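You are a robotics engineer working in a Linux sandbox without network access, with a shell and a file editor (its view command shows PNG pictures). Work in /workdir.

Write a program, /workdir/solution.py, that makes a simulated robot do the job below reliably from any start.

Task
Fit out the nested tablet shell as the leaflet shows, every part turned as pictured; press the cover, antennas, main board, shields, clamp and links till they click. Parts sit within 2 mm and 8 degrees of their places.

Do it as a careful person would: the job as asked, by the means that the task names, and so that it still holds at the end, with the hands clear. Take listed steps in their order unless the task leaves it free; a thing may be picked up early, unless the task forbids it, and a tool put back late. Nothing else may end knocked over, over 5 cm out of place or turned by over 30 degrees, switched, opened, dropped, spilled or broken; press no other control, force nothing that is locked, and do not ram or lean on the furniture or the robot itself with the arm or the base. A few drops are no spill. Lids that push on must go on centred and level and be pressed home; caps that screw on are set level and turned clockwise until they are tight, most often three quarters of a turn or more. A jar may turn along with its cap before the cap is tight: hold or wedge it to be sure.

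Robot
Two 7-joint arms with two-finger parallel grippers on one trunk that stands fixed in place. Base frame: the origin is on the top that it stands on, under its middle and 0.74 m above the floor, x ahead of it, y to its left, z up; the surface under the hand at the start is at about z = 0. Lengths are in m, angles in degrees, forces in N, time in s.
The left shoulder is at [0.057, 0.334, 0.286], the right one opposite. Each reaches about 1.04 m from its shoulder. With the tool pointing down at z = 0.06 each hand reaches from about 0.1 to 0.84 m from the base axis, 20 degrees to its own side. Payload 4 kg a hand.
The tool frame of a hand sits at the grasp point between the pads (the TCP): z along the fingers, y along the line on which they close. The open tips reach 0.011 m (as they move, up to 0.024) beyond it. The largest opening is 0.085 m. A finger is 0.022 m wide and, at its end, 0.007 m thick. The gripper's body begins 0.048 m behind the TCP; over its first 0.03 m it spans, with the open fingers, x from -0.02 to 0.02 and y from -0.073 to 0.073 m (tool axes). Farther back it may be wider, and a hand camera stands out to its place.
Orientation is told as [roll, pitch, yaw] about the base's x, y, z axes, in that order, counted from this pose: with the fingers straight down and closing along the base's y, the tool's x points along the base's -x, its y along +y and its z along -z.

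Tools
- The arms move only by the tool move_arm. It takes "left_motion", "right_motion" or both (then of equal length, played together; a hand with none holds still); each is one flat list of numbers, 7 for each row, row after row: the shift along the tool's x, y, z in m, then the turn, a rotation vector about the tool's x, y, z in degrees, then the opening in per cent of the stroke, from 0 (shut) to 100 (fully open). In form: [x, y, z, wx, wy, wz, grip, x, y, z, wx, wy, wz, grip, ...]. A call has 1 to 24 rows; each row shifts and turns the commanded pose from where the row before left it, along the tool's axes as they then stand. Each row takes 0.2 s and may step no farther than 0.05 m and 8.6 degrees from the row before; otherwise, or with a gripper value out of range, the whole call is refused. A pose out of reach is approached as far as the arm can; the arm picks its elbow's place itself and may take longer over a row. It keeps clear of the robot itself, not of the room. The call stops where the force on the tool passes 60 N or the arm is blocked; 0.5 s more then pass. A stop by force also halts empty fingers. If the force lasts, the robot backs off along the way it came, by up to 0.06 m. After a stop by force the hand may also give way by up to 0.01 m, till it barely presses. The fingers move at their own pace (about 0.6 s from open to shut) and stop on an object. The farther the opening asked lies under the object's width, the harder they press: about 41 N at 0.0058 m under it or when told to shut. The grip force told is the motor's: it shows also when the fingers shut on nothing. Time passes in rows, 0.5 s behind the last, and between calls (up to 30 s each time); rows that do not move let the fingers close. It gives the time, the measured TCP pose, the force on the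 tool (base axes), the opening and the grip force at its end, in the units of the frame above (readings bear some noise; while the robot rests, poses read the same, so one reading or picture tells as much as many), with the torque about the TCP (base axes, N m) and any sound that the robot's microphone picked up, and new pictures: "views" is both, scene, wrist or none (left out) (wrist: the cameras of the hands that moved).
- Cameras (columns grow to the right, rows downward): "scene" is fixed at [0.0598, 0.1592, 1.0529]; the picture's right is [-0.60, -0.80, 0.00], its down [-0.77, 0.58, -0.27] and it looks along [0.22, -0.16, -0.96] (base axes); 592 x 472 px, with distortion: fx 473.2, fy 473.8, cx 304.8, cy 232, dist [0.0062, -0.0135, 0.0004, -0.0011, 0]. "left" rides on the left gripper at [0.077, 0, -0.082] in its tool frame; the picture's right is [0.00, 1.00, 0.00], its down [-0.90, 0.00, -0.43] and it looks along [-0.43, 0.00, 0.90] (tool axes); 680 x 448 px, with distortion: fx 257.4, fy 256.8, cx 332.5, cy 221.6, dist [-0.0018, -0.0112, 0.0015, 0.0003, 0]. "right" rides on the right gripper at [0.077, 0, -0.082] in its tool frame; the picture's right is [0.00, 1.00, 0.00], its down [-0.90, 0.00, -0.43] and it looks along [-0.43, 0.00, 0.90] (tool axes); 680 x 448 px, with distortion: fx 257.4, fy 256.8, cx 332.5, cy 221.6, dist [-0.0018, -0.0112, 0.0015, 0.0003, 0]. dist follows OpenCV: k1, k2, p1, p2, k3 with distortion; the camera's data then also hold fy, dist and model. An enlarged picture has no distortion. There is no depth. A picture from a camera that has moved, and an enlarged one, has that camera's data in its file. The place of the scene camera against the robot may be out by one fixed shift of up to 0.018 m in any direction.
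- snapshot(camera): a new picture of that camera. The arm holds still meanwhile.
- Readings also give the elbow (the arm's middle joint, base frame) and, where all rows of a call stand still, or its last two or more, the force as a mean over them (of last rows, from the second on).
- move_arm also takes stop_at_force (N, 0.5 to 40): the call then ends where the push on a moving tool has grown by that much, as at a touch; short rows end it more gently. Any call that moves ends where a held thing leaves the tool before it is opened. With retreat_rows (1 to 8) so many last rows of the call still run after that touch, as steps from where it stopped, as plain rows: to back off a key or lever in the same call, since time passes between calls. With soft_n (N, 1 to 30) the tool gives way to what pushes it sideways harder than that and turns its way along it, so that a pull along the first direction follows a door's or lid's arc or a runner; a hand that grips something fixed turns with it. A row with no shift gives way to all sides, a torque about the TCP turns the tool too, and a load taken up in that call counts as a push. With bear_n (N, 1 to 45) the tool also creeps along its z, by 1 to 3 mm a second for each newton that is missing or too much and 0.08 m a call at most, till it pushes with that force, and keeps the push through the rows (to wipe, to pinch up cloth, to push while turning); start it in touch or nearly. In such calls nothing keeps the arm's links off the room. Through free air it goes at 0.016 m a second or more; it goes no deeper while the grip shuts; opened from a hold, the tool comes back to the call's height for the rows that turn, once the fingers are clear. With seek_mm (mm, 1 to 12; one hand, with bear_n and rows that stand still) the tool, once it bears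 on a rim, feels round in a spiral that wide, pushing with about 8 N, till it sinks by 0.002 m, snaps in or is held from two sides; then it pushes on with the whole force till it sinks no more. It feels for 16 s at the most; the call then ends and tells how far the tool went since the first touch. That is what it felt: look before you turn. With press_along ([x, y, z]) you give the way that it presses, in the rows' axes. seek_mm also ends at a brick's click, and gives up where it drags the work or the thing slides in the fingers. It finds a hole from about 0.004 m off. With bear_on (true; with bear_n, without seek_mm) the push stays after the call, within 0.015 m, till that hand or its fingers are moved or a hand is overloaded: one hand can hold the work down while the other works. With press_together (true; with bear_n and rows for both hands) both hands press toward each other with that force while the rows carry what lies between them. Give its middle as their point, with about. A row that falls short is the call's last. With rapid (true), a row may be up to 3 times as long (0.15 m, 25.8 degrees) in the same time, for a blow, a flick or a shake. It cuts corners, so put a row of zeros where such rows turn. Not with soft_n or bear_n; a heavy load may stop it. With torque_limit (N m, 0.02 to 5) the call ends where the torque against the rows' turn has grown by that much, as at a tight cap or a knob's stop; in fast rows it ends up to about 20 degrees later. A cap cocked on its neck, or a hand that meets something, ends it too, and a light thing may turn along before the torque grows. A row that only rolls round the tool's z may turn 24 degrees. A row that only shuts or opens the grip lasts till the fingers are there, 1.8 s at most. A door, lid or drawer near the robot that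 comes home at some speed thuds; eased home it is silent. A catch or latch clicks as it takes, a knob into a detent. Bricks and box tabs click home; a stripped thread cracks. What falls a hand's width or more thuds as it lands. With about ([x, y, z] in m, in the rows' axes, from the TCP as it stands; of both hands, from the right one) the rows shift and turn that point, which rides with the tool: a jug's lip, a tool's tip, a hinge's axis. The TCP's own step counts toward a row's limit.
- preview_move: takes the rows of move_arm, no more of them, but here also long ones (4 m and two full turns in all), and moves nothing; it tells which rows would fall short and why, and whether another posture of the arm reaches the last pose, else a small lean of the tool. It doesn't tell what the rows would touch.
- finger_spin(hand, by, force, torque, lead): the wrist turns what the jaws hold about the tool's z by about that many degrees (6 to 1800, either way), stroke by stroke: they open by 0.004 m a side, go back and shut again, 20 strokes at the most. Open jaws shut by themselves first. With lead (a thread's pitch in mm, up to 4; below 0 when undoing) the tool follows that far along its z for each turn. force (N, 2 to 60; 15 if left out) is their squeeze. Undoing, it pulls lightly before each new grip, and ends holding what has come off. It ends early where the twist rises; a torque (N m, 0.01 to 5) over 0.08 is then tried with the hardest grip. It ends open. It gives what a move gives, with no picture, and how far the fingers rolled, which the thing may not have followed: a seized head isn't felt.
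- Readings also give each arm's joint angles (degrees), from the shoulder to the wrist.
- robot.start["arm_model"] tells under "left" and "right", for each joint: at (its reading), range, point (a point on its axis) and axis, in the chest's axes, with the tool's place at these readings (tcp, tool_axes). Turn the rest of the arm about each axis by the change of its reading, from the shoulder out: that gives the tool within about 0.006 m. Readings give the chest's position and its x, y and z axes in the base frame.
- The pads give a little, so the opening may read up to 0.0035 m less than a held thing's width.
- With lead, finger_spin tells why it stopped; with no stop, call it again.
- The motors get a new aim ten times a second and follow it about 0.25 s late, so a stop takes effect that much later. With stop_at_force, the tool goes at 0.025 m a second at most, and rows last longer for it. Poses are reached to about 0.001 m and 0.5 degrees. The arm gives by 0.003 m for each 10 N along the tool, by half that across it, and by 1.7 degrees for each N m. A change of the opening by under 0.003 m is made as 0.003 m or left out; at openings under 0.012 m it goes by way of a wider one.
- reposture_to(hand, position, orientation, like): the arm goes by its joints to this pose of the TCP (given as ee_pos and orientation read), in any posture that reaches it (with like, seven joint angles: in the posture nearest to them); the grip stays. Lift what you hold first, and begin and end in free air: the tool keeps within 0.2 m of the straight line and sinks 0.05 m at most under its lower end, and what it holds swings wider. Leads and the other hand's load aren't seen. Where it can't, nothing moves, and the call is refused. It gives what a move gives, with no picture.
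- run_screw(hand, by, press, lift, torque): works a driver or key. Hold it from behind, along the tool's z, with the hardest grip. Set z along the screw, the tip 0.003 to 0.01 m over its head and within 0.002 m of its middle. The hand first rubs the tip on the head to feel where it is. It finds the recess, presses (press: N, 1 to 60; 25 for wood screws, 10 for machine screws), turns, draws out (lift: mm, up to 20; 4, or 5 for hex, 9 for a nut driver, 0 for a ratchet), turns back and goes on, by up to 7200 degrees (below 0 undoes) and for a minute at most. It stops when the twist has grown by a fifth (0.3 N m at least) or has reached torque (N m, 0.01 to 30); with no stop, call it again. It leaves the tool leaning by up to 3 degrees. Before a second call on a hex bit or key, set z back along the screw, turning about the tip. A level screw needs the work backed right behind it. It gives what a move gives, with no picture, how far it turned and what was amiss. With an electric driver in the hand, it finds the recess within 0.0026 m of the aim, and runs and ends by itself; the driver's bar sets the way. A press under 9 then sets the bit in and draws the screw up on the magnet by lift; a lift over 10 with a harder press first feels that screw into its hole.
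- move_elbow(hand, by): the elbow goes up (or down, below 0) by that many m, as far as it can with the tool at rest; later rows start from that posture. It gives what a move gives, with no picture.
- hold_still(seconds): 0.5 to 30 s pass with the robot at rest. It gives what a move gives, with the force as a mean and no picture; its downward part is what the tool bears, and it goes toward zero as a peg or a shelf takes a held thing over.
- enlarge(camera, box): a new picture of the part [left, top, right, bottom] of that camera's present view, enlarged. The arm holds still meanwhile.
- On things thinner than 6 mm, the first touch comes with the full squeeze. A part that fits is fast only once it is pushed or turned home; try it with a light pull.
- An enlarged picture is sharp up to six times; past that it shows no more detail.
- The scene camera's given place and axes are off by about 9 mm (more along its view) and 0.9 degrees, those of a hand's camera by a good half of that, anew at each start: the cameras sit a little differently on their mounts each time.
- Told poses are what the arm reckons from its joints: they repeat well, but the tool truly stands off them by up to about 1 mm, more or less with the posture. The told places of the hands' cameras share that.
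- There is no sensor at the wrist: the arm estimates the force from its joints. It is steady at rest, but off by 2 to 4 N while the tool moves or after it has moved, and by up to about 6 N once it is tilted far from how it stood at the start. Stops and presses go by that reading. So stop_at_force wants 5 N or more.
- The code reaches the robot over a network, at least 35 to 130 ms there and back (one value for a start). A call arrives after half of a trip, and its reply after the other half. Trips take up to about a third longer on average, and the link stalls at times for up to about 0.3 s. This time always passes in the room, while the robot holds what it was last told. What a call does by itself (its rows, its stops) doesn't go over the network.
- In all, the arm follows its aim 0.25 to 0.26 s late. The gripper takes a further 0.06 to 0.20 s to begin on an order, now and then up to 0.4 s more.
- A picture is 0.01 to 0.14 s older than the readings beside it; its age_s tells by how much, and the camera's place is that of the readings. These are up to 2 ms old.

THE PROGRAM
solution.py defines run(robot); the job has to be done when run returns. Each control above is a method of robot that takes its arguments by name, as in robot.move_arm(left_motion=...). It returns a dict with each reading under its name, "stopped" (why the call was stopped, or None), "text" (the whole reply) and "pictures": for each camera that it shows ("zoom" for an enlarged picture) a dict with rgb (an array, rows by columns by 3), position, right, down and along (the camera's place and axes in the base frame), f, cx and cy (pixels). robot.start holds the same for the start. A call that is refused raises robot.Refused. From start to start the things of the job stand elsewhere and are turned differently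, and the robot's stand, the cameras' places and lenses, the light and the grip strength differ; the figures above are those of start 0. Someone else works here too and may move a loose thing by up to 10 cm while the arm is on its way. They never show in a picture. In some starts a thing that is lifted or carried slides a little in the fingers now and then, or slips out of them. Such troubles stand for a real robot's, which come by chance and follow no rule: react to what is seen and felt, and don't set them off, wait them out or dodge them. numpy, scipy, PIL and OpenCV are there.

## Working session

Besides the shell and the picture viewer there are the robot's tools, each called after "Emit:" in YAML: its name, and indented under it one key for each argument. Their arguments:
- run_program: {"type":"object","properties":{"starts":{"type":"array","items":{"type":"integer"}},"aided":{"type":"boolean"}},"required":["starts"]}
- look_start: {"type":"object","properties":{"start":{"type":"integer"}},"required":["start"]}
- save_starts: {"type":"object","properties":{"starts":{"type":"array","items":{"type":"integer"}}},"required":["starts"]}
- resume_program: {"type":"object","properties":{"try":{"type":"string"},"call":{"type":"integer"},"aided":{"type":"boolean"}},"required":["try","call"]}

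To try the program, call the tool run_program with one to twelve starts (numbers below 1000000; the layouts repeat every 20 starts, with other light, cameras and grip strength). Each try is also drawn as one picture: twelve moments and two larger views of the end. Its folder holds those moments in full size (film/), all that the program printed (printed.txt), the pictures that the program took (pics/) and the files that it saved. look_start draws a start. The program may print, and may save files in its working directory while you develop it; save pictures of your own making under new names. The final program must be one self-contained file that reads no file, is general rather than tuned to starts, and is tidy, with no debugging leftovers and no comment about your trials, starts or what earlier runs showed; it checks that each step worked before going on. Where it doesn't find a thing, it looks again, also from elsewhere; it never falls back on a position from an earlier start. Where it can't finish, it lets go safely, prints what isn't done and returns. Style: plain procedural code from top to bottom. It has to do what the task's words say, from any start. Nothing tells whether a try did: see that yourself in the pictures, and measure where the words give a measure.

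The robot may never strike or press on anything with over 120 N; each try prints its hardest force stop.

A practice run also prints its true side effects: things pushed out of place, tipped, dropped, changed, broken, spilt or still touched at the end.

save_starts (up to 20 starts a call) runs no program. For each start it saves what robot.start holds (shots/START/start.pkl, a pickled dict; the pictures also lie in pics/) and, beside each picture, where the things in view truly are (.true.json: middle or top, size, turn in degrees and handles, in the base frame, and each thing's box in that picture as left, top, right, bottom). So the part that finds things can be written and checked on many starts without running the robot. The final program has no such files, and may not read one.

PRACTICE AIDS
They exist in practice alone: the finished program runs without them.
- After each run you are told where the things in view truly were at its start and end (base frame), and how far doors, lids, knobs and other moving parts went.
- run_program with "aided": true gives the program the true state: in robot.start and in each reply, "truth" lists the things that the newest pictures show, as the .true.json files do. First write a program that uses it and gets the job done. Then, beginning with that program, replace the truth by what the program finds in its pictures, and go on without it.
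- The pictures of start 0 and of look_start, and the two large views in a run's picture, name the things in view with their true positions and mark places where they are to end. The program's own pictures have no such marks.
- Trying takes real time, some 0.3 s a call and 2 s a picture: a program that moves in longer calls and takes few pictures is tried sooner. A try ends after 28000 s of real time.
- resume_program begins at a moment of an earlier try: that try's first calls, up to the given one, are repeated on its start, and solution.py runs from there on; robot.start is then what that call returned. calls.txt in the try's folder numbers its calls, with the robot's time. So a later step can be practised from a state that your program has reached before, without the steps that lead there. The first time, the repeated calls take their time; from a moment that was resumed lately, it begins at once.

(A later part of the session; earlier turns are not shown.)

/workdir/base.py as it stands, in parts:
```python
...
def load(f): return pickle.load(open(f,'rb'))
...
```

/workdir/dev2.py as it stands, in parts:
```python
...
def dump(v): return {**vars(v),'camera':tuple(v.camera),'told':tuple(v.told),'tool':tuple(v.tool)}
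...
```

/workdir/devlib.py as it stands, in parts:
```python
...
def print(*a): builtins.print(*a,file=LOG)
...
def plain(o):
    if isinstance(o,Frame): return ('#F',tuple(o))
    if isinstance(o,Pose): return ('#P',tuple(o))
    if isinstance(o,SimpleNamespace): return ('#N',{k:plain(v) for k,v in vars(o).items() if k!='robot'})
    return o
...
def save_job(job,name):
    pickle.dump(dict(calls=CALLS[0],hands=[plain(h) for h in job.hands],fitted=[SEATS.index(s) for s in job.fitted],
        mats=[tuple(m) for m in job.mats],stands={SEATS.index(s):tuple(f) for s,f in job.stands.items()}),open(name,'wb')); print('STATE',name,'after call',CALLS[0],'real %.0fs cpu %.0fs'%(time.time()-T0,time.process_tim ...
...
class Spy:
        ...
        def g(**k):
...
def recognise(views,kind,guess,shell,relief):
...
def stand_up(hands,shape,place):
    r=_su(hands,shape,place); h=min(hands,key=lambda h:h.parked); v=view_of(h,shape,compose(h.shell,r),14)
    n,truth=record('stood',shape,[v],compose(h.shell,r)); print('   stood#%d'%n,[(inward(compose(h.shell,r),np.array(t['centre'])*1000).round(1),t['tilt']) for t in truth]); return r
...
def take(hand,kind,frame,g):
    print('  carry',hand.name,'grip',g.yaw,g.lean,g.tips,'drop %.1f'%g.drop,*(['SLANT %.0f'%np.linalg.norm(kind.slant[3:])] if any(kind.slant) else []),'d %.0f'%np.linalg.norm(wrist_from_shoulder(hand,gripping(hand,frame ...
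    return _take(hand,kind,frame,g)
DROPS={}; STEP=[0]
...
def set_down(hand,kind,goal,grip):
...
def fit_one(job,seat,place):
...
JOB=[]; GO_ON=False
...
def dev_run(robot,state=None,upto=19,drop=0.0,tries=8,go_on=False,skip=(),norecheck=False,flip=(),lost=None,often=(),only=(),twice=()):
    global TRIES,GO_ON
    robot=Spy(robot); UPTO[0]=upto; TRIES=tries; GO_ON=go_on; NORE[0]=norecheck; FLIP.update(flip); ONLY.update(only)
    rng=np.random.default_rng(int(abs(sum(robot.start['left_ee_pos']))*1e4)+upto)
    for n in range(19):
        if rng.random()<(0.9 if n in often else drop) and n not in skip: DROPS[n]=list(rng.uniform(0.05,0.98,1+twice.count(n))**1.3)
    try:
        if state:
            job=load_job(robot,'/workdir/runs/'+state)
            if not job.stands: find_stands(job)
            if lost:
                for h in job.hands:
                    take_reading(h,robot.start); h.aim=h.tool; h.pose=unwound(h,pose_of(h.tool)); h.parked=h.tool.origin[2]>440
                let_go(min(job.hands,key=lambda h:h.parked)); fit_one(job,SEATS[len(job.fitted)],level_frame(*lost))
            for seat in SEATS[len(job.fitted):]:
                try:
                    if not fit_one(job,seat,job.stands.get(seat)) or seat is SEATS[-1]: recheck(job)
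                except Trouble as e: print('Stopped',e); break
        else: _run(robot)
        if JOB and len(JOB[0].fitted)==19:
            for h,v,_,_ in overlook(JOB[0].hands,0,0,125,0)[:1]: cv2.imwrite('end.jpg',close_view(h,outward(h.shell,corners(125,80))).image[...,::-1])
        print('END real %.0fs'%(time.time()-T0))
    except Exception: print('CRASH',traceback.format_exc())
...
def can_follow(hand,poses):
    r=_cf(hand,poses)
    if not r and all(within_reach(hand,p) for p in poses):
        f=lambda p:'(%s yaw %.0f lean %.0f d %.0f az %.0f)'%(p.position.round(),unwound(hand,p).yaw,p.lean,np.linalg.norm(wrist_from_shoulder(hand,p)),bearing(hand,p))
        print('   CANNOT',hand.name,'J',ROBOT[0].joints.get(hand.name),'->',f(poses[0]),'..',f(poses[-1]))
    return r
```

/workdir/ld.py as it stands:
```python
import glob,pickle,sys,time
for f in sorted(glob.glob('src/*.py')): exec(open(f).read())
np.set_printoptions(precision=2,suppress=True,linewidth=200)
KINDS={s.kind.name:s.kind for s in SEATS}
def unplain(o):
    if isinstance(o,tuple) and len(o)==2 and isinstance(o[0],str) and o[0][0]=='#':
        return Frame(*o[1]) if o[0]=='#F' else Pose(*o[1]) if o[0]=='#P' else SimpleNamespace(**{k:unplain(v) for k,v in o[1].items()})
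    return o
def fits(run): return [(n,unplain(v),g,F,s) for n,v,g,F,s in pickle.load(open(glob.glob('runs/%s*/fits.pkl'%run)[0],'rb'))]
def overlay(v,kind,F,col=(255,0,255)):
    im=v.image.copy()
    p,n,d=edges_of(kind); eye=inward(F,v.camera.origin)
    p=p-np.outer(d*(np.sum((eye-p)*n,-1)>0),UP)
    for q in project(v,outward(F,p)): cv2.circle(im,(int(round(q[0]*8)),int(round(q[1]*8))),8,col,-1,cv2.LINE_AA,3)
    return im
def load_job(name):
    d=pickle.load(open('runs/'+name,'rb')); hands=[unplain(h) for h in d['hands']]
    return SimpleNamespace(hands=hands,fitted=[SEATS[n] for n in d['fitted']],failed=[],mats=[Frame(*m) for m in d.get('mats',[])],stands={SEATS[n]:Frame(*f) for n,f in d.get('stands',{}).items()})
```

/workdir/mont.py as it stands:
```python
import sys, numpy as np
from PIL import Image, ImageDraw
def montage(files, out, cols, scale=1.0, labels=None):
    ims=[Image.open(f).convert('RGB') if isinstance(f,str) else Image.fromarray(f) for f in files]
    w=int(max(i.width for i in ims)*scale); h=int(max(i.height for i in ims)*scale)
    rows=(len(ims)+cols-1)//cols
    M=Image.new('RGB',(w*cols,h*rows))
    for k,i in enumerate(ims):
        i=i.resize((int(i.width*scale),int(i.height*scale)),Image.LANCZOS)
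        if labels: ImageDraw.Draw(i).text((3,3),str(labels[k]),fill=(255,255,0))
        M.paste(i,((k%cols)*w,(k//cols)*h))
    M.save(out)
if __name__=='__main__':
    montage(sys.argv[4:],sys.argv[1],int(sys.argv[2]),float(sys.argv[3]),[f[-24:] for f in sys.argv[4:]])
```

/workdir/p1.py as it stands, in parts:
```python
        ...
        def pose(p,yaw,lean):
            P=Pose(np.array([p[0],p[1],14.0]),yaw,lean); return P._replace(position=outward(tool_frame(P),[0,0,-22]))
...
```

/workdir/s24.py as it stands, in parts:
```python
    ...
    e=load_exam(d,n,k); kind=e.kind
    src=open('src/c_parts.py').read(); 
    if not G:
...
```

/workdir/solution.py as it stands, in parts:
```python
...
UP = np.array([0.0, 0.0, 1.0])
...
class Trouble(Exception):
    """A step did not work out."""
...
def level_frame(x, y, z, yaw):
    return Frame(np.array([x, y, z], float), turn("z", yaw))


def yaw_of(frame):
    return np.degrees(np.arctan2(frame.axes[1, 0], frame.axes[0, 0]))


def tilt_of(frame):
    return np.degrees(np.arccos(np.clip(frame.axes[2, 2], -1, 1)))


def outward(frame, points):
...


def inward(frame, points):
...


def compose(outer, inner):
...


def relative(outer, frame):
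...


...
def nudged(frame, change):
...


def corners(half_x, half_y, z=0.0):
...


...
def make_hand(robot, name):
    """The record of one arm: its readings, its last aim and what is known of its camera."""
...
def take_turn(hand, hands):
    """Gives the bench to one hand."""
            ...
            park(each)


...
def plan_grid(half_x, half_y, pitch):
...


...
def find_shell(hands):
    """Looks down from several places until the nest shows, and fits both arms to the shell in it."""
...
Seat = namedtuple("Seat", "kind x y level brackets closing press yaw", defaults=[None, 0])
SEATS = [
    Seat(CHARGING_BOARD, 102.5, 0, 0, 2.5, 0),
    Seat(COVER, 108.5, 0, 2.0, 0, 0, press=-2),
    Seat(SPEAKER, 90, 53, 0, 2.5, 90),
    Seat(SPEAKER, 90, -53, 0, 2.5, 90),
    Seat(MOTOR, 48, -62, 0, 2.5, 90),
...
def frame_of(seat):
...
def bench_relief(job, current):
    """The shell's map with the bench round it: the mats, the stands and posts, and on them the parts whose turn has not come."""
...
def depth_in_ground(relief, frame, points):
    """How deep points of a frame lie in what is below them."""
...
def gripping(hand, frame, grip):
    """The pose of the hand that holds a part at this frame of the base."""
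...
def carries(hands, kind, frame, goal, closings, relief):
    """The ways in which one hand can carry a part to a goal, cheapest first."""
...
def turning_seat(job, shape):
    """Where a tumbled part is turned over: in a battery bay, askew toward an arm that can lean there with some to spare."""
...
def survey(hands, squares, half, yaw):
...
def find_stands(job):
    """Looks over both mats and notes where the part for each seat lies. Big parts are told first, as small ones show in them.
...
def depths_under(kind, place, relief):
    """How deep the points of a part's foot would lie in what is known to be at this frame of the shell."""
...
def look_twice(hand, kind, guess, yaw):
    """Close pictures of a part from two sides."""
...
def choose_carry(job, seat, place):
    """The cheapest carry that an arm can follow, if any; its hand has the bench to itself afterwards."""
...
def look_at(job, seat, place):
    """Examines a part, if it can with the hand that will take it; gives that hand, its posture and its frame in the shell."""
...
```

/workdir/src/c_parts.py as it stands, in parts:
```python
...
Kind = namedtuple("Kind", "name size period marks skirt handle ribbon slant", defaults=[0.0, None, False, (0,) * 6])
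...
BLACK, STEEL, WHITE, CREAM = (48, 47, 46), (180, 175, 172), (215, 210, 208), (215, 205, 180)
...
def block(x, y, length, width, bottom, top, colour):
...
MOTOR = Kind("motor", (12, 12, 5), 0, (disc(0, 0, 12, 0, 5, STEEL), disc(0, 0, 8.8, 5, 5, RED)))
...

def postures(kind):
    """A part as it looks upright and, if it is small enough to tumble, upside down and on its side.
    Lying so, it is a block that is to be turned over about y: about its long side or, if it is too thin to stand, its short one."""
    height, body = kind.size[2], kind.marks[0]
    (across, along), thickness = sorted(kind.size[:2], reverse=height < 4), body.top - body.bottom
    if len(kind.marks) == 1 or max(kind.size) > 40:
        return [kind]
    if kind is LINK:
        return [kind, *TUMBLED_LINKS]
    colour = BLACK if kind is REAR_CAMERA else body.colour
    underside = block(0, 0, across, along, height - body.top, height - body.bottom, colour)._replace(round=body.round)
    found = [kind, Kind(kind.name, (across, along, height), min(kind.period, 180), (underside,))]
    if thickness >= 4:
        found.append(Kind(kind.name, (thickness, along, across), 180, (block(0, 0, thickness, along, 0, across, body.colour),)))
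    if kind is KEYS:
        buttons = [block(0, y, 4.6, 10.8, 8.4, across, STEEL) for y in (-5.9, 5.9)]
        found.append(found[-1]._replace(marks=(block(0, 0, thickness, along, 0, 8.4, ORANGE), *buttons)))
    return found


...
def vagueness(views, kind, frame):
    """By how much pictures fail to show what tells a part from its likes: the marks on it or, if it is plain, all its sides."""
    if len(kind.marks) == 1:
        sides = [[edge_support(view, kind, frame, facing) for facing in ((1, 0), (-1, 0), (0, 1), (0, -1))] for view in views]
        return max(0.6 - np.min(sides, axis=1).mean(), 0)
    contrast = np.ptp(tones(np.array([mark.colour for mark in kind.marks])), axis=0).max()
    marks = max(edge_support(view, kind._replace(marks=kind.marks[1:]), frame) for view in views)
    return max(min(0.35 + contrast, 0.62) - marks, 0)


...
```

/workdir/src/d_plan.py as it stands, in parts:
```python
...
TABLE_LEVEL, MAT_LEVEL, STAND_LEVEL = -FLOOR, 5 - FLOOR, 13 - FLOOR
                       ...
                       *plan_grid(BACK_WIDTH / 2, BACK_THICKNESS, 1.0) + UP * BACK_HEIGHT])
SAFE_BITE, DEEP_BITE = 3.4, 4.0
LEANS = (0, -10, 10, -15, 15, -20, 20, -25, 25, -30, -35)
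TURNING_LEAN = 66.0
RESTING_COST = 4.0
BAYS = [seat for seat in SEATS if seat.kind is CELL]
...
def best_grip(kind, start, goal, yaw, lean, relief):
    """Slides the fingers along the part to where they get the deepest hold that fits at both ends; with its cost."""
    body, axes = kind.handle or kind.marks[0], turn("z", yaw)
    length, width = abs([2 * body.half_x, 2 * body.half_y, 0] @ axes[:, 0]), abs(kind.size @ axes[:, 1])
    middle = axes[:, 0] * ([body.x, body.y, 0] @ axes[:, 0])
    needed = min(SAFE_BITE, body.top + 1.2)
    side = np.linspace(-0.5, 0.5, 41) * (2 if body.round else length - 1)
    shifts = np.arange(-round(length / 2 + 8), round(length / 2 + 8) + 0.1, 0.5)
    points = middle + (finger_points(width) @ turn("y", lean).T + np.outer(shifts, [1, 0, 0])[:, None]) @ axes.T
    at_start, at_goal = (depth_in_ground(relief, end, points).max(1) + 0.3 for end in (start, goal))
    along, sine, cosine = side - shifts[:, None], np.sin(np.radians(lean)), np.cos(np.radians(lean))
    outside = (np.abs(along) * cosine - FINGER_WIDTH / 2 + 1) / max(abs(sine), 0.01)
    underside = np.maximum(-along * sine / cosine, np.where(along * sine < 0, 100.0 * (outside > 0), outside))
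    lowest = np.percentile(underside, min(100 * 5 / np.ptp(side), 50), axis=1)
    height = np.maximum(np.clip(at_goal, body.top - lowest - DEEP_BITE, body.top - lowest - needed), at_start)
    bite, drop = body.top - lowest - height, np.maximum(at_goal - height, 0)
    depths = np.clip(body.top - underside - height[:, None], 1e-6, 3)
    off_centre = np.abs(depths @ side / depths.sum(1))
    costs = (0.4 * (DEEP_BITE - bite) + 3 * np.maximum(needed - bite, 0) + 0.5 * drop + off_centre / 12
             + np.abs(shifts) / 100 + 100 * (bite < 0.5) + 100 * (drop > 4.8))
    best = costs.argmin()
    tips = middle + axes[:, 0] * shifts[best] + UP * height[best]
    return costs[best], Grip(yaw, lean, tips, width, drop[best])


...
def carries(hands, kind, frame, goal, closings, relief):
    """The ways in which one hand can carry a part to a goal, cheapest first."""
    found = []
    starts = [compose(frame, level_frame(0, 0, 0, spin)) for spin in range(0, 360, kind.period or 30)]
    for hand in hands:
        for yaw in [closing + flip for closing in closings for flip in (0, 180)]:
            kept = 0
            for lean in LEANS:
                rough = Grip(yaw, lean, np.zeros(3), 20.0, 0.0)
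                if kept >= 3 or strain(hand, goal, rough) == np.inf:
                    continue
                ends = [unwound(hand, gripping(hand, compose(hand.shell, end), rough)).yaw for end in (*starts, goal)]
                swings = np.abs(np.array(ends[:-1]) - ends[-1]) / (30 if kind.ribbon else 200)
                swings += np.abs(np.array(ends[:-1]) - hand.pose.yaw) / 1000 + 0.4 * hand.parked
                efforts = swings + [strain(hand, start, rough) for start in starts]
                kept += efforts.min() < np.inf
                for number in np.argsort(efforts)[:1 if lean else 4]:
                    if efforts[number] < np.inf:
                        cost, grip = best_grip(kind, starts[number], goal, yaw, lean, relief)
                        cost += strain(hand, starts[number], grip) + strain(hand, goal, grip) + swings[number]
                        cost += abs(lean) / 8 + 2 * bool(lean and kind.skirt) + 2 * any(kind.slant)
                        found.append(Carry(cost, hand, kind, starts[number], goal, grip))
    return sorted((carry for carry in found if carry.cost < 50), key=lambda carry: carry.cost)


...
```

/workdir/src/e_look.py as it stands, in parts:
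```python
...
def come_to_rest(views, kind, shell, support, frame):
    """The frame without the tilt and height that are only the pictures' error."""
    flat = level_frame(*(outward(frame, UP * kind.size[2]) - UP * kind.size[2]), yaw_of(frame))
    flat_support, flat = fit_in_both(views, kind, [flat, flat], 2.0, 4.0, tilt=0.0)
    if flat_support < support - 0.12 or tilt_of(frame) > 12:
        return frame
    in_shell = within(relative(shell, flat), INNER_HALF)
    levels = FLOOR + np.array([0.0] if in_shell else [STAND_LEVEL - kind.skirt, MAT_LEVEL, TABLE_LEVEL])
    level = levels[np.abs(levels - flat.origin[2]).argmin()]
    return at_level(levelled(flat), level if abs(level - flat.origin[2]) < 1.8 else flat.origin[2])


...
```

```bash
cd /workdir && python3 - <<'EOF'
import re
p='src/c_parts.py'; s=open(p).read()
s=s.replace('''def postures(kind):
''','''def plain(kind):
    return len({mark.colour for mark in kind.marks}) == 1


def postures(kind):
''') if False else s
s=s.replace('''

def postures(kind):
''','''# The motor on its rim is round, which ever narrower and taller blocks stand for.
MOTOR_ON_RIM = Kind(MOTOR.name, (5, 12, 12), 180, tuple(
    block(0, 0, 5, width, 6 - rise, 6 + rise, STEEL) for width, rise in ((11.8, 2.1), (10.4, 3.7), (8.4, 4.8), (6, 5.5), (3.2, 6))))


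def one_coloured(kind):
    return len({mark.colour for mark in kind.marks}) == 1


def postures(kind):
''')
s=s.replace("    if len(kind.marks) == 1 or max(kind.size) > 40:","    if one_coloured(kind) or max(kind.size) > 40:")
s=s.replace('''    if thickness >= 4:
        found.append(Kind(''','''    if kind is MOTOR:
        found.append(MOTOR_ON_RIM)
    elif thickness >= 4:
        found.append(Kind(''')
s=s.replace("    if len(kind.marks) == 1:\n        sides","    if one_coloured(kind):\n        sides")
open(p,'w').write(s)
EOF
sed -n 55,85p src/c_parts.py
cat > exp/rim.py <<'EOF'
def run(robot):
    robot=Spy(robot); hands=[make_hand(robot,n) for n in('left','right')]
    job=SimpleNamespace(hands=hands,mats=[],stands={},fitted=[],relief=None,failed=[],slides=[],attempts=Counter(),heading=None); JOB[:]=[job]
    find_shell(hands); find_stands(job)
    seat=SEATS[4]; job.relief=bench_relief(job,seat); STEP[0]=4; save_job(job,'j04.pkl')
    rng=np.random.default_rng(int(abs(sum(robot.start['left_ee_pos']))*1e4))
    hand,_,place=look_at(job,seat,job.stands[seat]); down,rim=postures(MOTOR)[1:]
    ts=turning_seat(job,down); carry=choose_carry(job,ts,place)
    set_down(carry.hand,down,carry.goal,take(carry.hand,down,compose(carry.hand.shell,carry.start),carry.grip))
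    place=stand_up(hands,down,carry.goal); stand=job.stands[seat]
    global confirm,check_hold
    confirm=lambda h,k,f:f; check_hold=lambda h,k,g:g
    for n in range(7):
      try:
        for _ in range(200):
            p=stand.origin+(np.array([48,-62,0])-stand.origin)*rng.uniform(-0.1,1.1)**1+[*rng.normal(0,25,2),0]
            goal=level_frame(*p[:2],0,rng.uniform(0,180)); g=depths_under(rim,goal,job.relief); g2=depth_in_ground(job.relief,goal,plan_grid(12,12,1.0))
            if np.ptp(g2)>0.2: continue
            ts=Seat(rim,*p[:2],g.max(),0,90,yaw=yaw_of(goal))
            carry=next((c for c in carries(hands,rim,place,frame_of(ts),[90],job.relief) if c.cost<6),None)
            if not carry: continue
            take_turn(carry.hand,hands); h=carry.hand
            if can_follow(h,[gripping(h,compose(h.shell,e),carry.grip) for e in (carry.start,carry.goal)]): break
        set_down(h,rim,carry.goal,take(h,rim,compose(h.shell,carry.start),carry.grip)); place=carry.goal
        print('===== PLACE',n,place.origin,yaw_of(place)); o0=NO[0]
        last=place.origin+[*rng.normal(0,20,2),0]
        survey(hands,[last[:2]],60,0); survey(hands,last[:2]+corners(70,70)[:,:2],70,90)
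        take_turn(h,hands); guess=compose(h.shell,nudged(place,[*rng.normal(0,2,2),0,0,0,0]))
        views=look_twice(h,MOTOR,guess,h.pose.yaw)
        pickle.dump(dict(views=[plain(v) for v in views],guess=tuple(guess),shell=tuple(h.shell),place=tuple(place),overs=(o0,NO[0]),truth=robot.truth),open('rim%d.pkl'%n,'wb'))
        try:
            shape,F=recognise(views,MOTOR,guess,h.shell,job.relief)
            if shape is rim and np.linalg.norm(relative(h.shell,F).origin-place.origin)<8: place=relative(h.shell,F)
        except Missing as e: print(e)
      except Exception: print(traceback.format_exc()); break
EOF
cat src/*.py devlib.py exp/rim.py > solution.py
```

```text
ANTENNA = Kind("antenna", (26, 14, 5), 180, (
    block(0, 0, 26, 14, 0, 5, (62, 100, 175)), *[patch(x, 0, 1.3, 9.3, 5, GOLD) for x in (-9, -4.5, 0, 4.5, 9)],
    *[patch(x, y, 4.5, 1.3, 5, GOLD) for x, y in ((-6.75, 4), (-2.25, -4), (2.25, 4), (6.75, -4))]))
MAIN_BOARD = Kind("main board", (50, 88, 4), 360, (
    block(0, 0, 50, 88, 0, 1.6, (35, 100, 55)), block(-17, 0, 16, 14, 1.6, 4, STEEL),
    block(21.5, 0, 7, 14, 1.6, 4, CREAM), block(20, 33, 5.2, 8.2, 1.6, 2.5, CREAM),
    block(20, -33, 5.2, 8.2, 1.6, 2.5, CREAM), patch(-3, 24, 26, 24, 3.5, STEEL), patch(-3, 24, 23.3, 21.3, 3.5, BLACK),
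    patch(-3, -22, 26, 16, 3.5, STEEL), patch(-3, -22, 23.3, 13.3, 3.5, BLACK)),
    handle=block(0, 0, 50, 14, 0, 2.2, STEEL))
LARGE_SHIELD = shield("large shield", 26, (205, 202, 198))
SMALL_SHIELD = shield("small shield", 18, (200, 112, 55))
CLAMP = Kind("ribbon clamp", (10, 24, 6), 180, (
    block(0, 0, 10, 24, 0, 6, (210, 180, 45)), disc(0, 9, 2.6, 6, 6, STEEL), disc(0, -9, 2.6, 6, 6, STEEL)))
CELL = Kind("battery cell", (90, 44, 4), 360, (
    block(0, 0, 89.6, 43.6, 0, 4, (170, 168, 168)), block(-40.1, 0, 9.4, 43.6, 0, 4, (205, 140, 35)),
    patch(4.55, 0, 74.2, 38.3, 4, WHITE), patch(4.55, -4.7, 74.2, 1.45, 4, (55, 90, 160))))
LINK = Kind("battery link", (39, 12, 4), 360, (
    block(0, 0, 39, 12, 2, 4, RED), block(-15, 0, 9, 12, 0, 4, BLACK), patch(15.3, 0, 5.6, 9.1, 4, STEEL)),
    skirt=1.0)
TUMBLED_LINKS = (
    Kind(LINK.name, (12, 39, 4), 360, (block(0, 0, 12, 39, 0, 2.5, RED), block(0, 15, 12, 9, 0, 3, BLACK))),
    Kind(LINK.name, (4, 39, 12), 360, (block(0, 0, 2.5, 39, 0, 12, RED), block(0, 15, 4, 9, 0, 12, BLACK))))
# The motor on its rim is round, which ever narrower and taller blocks stand for.
MOTOR_ON_RIM = Kind(MOTOR.name, (5, 12, 12), 180, tuple(
    block(0, 0, 5, width, 6 - rise, 6 + rise, STEEL) for width, rise in ((11.8, 2.1), (10.4, 3.7), (8.4, 4.8), (6, 5.5), (3.2, 6))))


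def one_coloured(kind):
    return len({mark.colour for mark in kind.marks}) == 1
```

Emit:
run_program:
  starts: [245,260,267,268]
  aided: true

```text
start 245: the program ran to its end; ended at 699 s after 547 calls; force stops 0; side effects: none; picture: runs/062_start245/film.png
truly, at the start (base frame, m): kitted charging board middle [0.337, -0.37, 0.015], turned 76.0 degrees; vibration motor middle [0.186, -0.2, 0.016], turned -104.0 degrees; volume key block middle [0.196, -0.349, 0.016], turned -18.0 degrees; rear camera middle [0.201, 0.278, 0.016], turned -94.0 degrees; front camera middle [0.215, 0.361, 0.016], turned -108.0 degrees; battery cell middle [0.298, -0.224, 0.015], turned -102.0 degrees; speaker box middle [0.238, -0.182, 0.016], turned -101.0 degrees; battery cell middle [0.266, -0.344, 0.015], turned -106.0 degrees; speaker box middle [0.225, -0.241, 0.016], turned -12.0 degrees; port cover middle [0.208, -0.296, 0.015], turned -107.0 degrees; ribbon clamp middle [0.269, 0.39, 0.016], turned -104.0 degrees; main board middle [0.334, 0.245, 0.015], turned -98.0 degrees; large shield middle [0.377, 0.315, 0.012], turned -10.0 degrees; small shield middle [0.388, 0.382, 0.012], turned -103.0 degrees; antenna middle [0.248, 0.256, 0.016], turned -97.0 degrees; battery link middle [0.315, 0.33, 0.014], turned -96.0 degrees
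truly, at the end (base frame, m): kitted charging board middle [0.337, -0.37, 0.015], turned 76.0 degrees; vibration motor middle [0.191, -0.055, 0.006], turned 11.0 degrees; headphone jack middle [0.17, -0.262, 0.016], turned 168.0 degrees; volume key block middle [0.196, -0.349, 0.016], turned -18.0 degrees; rear camera middle [0.201, 0.278, 0.016], turned -94.0 degrees; front camera middle [0.215, 0.361, 0.016], turned -108.0 degrees; battery cell middle [0.298, -0.224, 0.015], turned -102.0 degrees; speaker box middle [0.238, -0.182, 0.016], turned -101.0 degrees; battery cell middle [0.266, -0.344, 0.015], turned -106.0 degrees; speaker box middle [0.225, -0.241, 0.016], turned -12.0 degrees; port cover middle [0.208, -0.296, 0.015], turned -107.0 degrees; ribbon clamp middle [0.269, 0.39, 0.016], turned -104.0 degrees; main board middle [0.334, 0.245, 0.015], turned -98.0 degrees; large shield middle [0.377, 0.315, 0.012], turned -10.0 degrees; small shield middle [0.388, 0.382, 0.012], turned -103.0 degrees; antenna middle [0.248, 0.256, 0.016], turned -97.0 degrees

start 260: the program ran to its end; ended at 344 s after 222 calls; force stops 0; side effects: none; picture: runs/062_start260/film.png
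truly, at the start (base frame, m): kitted charging board middle [0.401, -0.368, 0.015], turned 74.0 degrees; vibration motor middle [0.255, -0.193, 0.016], turned -106.0 degrees; headphone jack middle [0.237, -0.254, 0.016], turned 166.0 degrees; volume key block middle [0.261, -0.342, 0.016], turned -20.0 degrees; rear camera middle [0.266, 0.265, 0.016], turned -59.0 degrees; front camera middle [0.231, 0.341, 0.016], turned -73.0 degrees; battery cell middle [0.366, -0.22, 0.015], turned -104.0 degrees; speaker box middle [0.307, -0.177, 0.016], turned -103.0 degrees; battery cell middle [0.33, -0.339, 0.015], turned -108.0 degrees; speaker box middle [0.293, -0.235, 0.016], turned -14.0 degrees; port cover middle [0.273, -0.29, 0.015], turned -109.0 degrees; ribbon clamp middle [0.258, 0.396, 0.016], turned -69.0 degrees; main board middle [0.395, 0.314, 0.015], turned -63.0 degrees; large shield middle [0.39, 0.396, 0.012], turned 25.0 degrees; small shield middle [0.361, 0.457, 0.012], turned -68.0 degrees; antenna middle [0.317, 0.274, 0.016], turned -62.0 degrees
truly, at the end (base frame, m): kitted charging board middle [0.401, -0.368, 0.015], turned 74.0 degrees; vibration motor middle [0.256, -0.181, 0.008], turned -110.0 degrees; headphone jack middle [0.237, -0.254, 0.016], turned 166.0 degrees; volume key block middle [0.261, -0.342, 0.016], turned -20.0 degrees; rear camera middle [0.266, 0.265, 0.016], turned -59.0 degrees; front camera middle [0.231, 0.341, 0.016], turned -73.0 degrees; battery cell middle [0.366, -0.22, 0.015], turned -104.0 degrees; speaker box middle [0.307, -0.177, 0.016], turned -103.0 degrees; battery cell middle [0.33, -0.339, 0.015], turned -108.0 degrees; speaker box middle [0.293, -0.235, 0.016], turned -14.0 degrees; port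 cover middle [0.273, -0.29, 0.015], turned -109.0 degrees; ribbon clamp middle [0.258, 0.396, 0.016], turned -69.0 degrees; main board middle [0.395, 0.314, 0.015], turned -63.0 degrees; large shield middle [0.39, 0.396, 0.012], turned 25.0 degrees; small shield middle [0.361, 0.457, 0.012], turned -68.0 degrees; antenna middle [0.317, 0.274, 0.016], turned -62.0 degrees

start 267: the program ran to its end; ended at 295 s after 182 calls; force stops 0; side effects: tab motor is still touched; picture: runs/062_start267/film.png
truly, at the start (base frame, m): kitted charging board middle [0.409, -0.397, 0.015], turned 72.0 degrees; vibration motor middle [0.271, -0.217, 0.016], turned -108.0 degrees; headphone jack middle [0.25, -0.277, 0.016], turned 164.0 degrees; volume key block middle [0.27, -0.366, 0.016], turned -22.0 degrees; rear camera middle [0.268, 0.304, 0.016], turned -77.0 degrees; front camera middle [0.258, 0.387, 0.016], turned -91.0 degrees; battery cell middle [0.38, -0.248, 0.015], turned -106.0 degrees; speaker box middle [0.324, -0.202, 0.016], turned -105.0 degrees; battery cell middle [0.34, -0.366, 0.015], turned -110.0 degrees; speaker box middle [0.307, -0.26, 0.016], turned -16.0 degrees; port cover middle [0.285, -0.314, 0.015], turned -111.0 degrees; ribbon clamp middle [0.301, 0.431, 0.016], turned -87.0 degrees; main board middle [0.405, 0.311, 0.015], turned -81.0 degrees; large shield middle [0.426, 0.39, 0.012], turned 7.0 degrees; small shield middle [0.417, 0.457, 0.012], turned -86.0 degrees; antenna middle [0.319, 0.296, 0.016], turned -80.0 degrees
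truly, at the end (base frame, m): kitted charging board middle [0.409, -0.397, 0.015], turned 72.0 degrees; vibration motor middle [0.286, 0.007, 0.016], turned 26.0 degrees; headphone jack middle [0.25, -0.277, 0.016], turned 164.0 degrees; volume key block middle [0.27, -0.366, 0.016], turned -22.0 degrees; rear camera middle [0.268, 0.304, 0.016], turned -77.0 degrees; front camera middle [0.258, 0.387, 0.016], turned -91.0 degrees; battery cell middle [0.38, -0.248, 0.015], turned -106.0 degrees; speaker box middle [0.324, -0.202, 0.016], turned -105.0 degrees; battery cell middle [0.34, -0.366, 0.015], turned -110.0 degrees; speaker box middle [0.307, -0.26, 0.016], turned -16.0 degrees; port cover middle [0.285, -0.314, 0.015], turned -111.0 degrees; ribbon clamp middle [0.301, 0.431, 0.016], turned -87.0 degrees; main board middle [0.405, 0.311, 0.015], turned -81.0 degrees; large shield middle [0.426, 0.39, 0.012], turned 7.0 degrees; small shield middle [0.417, 0.457, 0.012], turned -86.0 degrees; antenna middle [0.319, 0.296, 0.016], turned -80.0 degrees

start 268: the program ran to its end; ended at 724 s after 515 calls; force stops 0; side effects: none; picture: runs/062_start268/film.png
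truly, at the start (base frame, m): kitted charging board middle [0.307, -0.58, 0.015], turned 121.0 degrees; vibration motor middle [0.08, -0.568, 0.016], turned -59.0 degrees; headphone jack middle [0.113, -0.623, 0.016], turned -147.0 degrees; volume key block middle [0.193, -0.665, 0.016], turned 27.0 degrees; rear camera middle [0.176, -0.015, 0.016], turned -69.0 degrees; front camera middle [0.155, 0.066, 0.016], turned -83.0 degrees; battery cell middle [0.175, -0.505, 0.015], turned -57.0 degrees; speaker box middle [0.104, -0.518, 0.016], turned -56.0 degrees; battery cell middle [0.238, -0.612, 0.015], turned -61.0 degrees; speaker box middle [0.137, -0.569, 0.016], turned 33.0 degrees; port cover middle [0.163, -0.62, 0.015], turned -62.0 degrees; ribbon clamp middle [0.192, 0.115, 0.016], turned -79.0 degrees; main board middle [0.311, 0.01, 0.015], turned -73.0 degrees; large shield middle [0.321, 0.091, 0.012], turned 15.0 degrees; small shield middle [0.304, 0.157, 0.012], turned -78.0 degrees; antenna middle [0.228, -0.016, 0.016], turned -72.0 degrees
truly, at the end (base frame, m): kitted charging board middle [0.307, -0.58, 0.015], turned 121.0 degrees; vibration motor middle [0.13, -0.434, 0.006], turned -3.0 degrees; headphone jack middle [0.113, -0.623, 0.016], turned -147.0 degrees; volume key block middle [0.193, -0.666, 0.016], turned 27.0 degrees; rear camera middle [0.176, -0.015, 0.016], turned -69.0 degrees; front camera middle [0.155, 0.066, 0.016], turned -83.0 degrees; battery cell middle [0.175, -0.506, 0.015], turned -57.0 degrees; speaker box middle [0.104, -0.519, 0.016], turned -56.0 degrees; battery cell middle [0.238, -0.612, 0.015], turned -61.0 degrees; speaker box middle [0.137, -0.569, 0.016], turned 33.0 degrees; port cover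 middle [0.163, -0.62, 0.015], turned -62.0 degrees; ribbon clamp middle [0.192, 0.115, 0.016], turned -79.0 degrees; main board middle [0.311, 0.01, 0.015], turned -73.0 degrees; large shield middle [0.321, 0.091, 0.012], turned 15.0 degrees; small shield middle [0.304, 0.157, 0.012], turned -78.0 degrees; antenna middle [0.228, -0.016, 0.016], turned -72.0 degrees
```

```bash
cd /workdir && for d in runs/062*; do echo $d; grep "PLACE\|exam#\|Trouble\|Error\|not there\|stood" $d/log.txt | cut -c1-150; done
```

```text
runs/062_start245
   exam#0 l sup 0.96/1  [ 230.4 -134. ] z 13.0 yaw 90 tilt 0.0 moved 0.5 | true [-0.3  0.3  0.5] tilt 0 yaw -104.0
   stood#4 [(array([0.3, 0.7, 6.5]), 90)]
===== PLACE 0 [ 149.9  -136.59  -13.5 ] 106.01315304469962
   exam#5 l sup 0.93/167 NONE [ 149.  -136.6] z -1.8 yaw 108 tilt 7.8 moved 0.4 | true [-0.8  0.2  5.3] tilt 90 yaw -74.0
the motor is not there
===== PLACE 1 [ 140.77 -113.29  -13.5 ] 124.98946610280368
   exam#6 l sup 0.93/149 NONE [ 138.9 -113.6] z 0.1 yaw 125 tilt 10.7 moved 1.9 | true [-0.7 -0.8  3.4] tilt 90 yaw -55.0
the motor is not there
===== PLACE 2 [ 22.08 -48.71   0.  ] 121.39030692201312
   exam#7 l sup 0.83/163 NONE [ 21.6 -48.7] z 12.9 yaw 121 tilt 1.4 moved 1.5 | true [-0.4 -0.5  4.6] tilt 90 yaw -59.0
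the motor is not there
===== PLACE 3 [ 136.47 -153.21  -13.5 ] 32.48163827402941
   exam#8 l sup 0.92/163 SIDE [ 134.3 -148.9] z 0.0 yaw -147 tilt 0.0 moved 4.6 | true [-0.3  0.3  0. ] tilt 90 yaw 33.0
===== PLACE 4 [ 153.28 -158.96  -13.5 ] 150.2253569716094
   exam#9 l sup 0.93/164 SIDE [ 155.3 -154.9] z 0.5 yaw 150 tilt 50.6 moved 4.9 | true [-0.4 -0.2  1.7] tilt 90 yaw -30.0
===== PLACE 5 [154.14 -70.61 -13.5 ] 52.13066526294492
   exam#10 l sup 0.83/166 SIDE [152.8 -70.1] z 0.0 yaw 54 tilt 0.0 moved 2.6 | true [-0.1 -0.4  0. ] tilt 90 yaw 52.0
===== PLACE 6 [  86.04 -128.56  -13.5 ] 10.64712429140619
   exam#11 l sup 0.97/160 SIDE [  85.1 -128.7] z 0.0 yaw -169 tilt 0.0 moved 2.0 | true [-0.5  0.   0. ] tilt 90 yaw 11.0
runs/062_start260
   exam#0 l sup 0.91/1  [223.5 -61.9] z 13.0 yaw 91 tilt 0.0 moved 0.7 | true [-0.  -0.2  0.5] tilt 0 yaw -106.0
   stood#4 [(array([ 0.3, -0.8,  6.5]), 90)]
===== PLACE 0 [ 157.43 -100.76  -13.5 ] 136.36441622030617
   exam#5 l sup 0.92/144 NONE [157.4 -97.2] z -1.5 yaw 137 tilt 9.0 moved 6.2 | true [-0.2  0.2  5. ] tilt 90 yaw -44.0
the motor is not there
    raise Trouble(f"the {hand.name} hand did not get through ({stopped or 'something holds it back'})")
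<run_path>.Trouble: the left hand did not get through (stopped in row 8 (left hand): the held thing left the tool; the commanded pose is now the measu
runs/062_start267
   exam#0 l sup 0.92/1  [246.5 -51.1] z 13.0 yaw 90 tilt 0.0 moved 1.2 | true [-0.6 -0.4  0.5] tilt 0 yaw -108.0
   stood#4 [(array([-8.6,  0.3,  2.5]), 180)]
    raise Trouble(f"the fingers did not close on the {kind.name}")
<run_path>.Trouble: the fingers did not close on the motor
runs/062_start268
   exam#0 r sup 0.91/1  [ 348.1 -191.1] z 13.0 yaw 90 tilt 0.0 moved 0.3 | true [0.  0.4 0.5] tilt 0 yaw -59.0
   stood#4 [(array([0.8, 4.8, 5.5]), 90)]
===== PLACE 0 [178.59 -66.35 -13.5 ] 147.68745826692748
   exam#5 r sup 0.98/87 SIDE [175.6 -71.6] z -0.6 yaw 147 tilt 14.1 moved 7.3 | true [0.7 0.7 0.8] tilt 90 yaw -32.0
===== PLACE 1 [ 313.75 -212.96   -8.5 ] 66.25506297055011
   exam#6 r sup 0.88/125 NONE [ 316.4 -214. ] z 4.7 yaw -114 tilt 21.8 moved 5.4 | true [-0.7 -1.4  4. ] tilt 90 yaw -113.0
the motor is not there
===== PLACE 2 [ 246.79 -190.77  -13.5 ] 159.48880155205862
   exam#7 r sup 0.88/281 SIDE [ 247.1 -187.9] z -0.8 yaw 163 tilt 18.9 moved 3.8 | true [0.4 0.5 1.1] tilt 90 yaw -20.0
===== PLACE 3 [ 368.74 -163.08   -8.5 ] 151.1088931464495
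   exam#8 r sup 0.52/103 NONE [ 364.5 -170. ] z 3.2 yaw 84 tilt 37.2 moved 7.4 | true [-1.  -2.4  5.8] tilt 90 yaw -28.0
the motor is not there
===== PLACE 4 [ 216.87 -129.16  -13.5 ] 97.5569290814172
   exam#9 r sup 0.97/93 SIDE [ 210.3 -131.6] z 0.0 yaw 101 tilt 0.0 moved 1.3 | true [-0.2  0.5  0. ] tilt 90 yaw -82.0
===== PLACE 5 [ 11.12 -43.26   0.  ] 88.45108076363802
   exam#10 r sup 0.90/204 NONE [ 11.2 -44.1] z 3.7 yaw 90 tilt 2.6 moved 4.4 | true [ 0.5  0.4 12.8] tilt 90 yaw 88.0
the motor is not there
===== PLACE 6 [ 213.8  -140.62  -13.5 ] 176.3028450978525
   exam#11 r sup 0.80/251 NONE [ 214.4 -141. ] z -0.1 yaw 174 tilt 6.3 moved 2.4 | true [-0.1  0.8  3.6] tilt 90 yaw -3.0
the motor is not there
```

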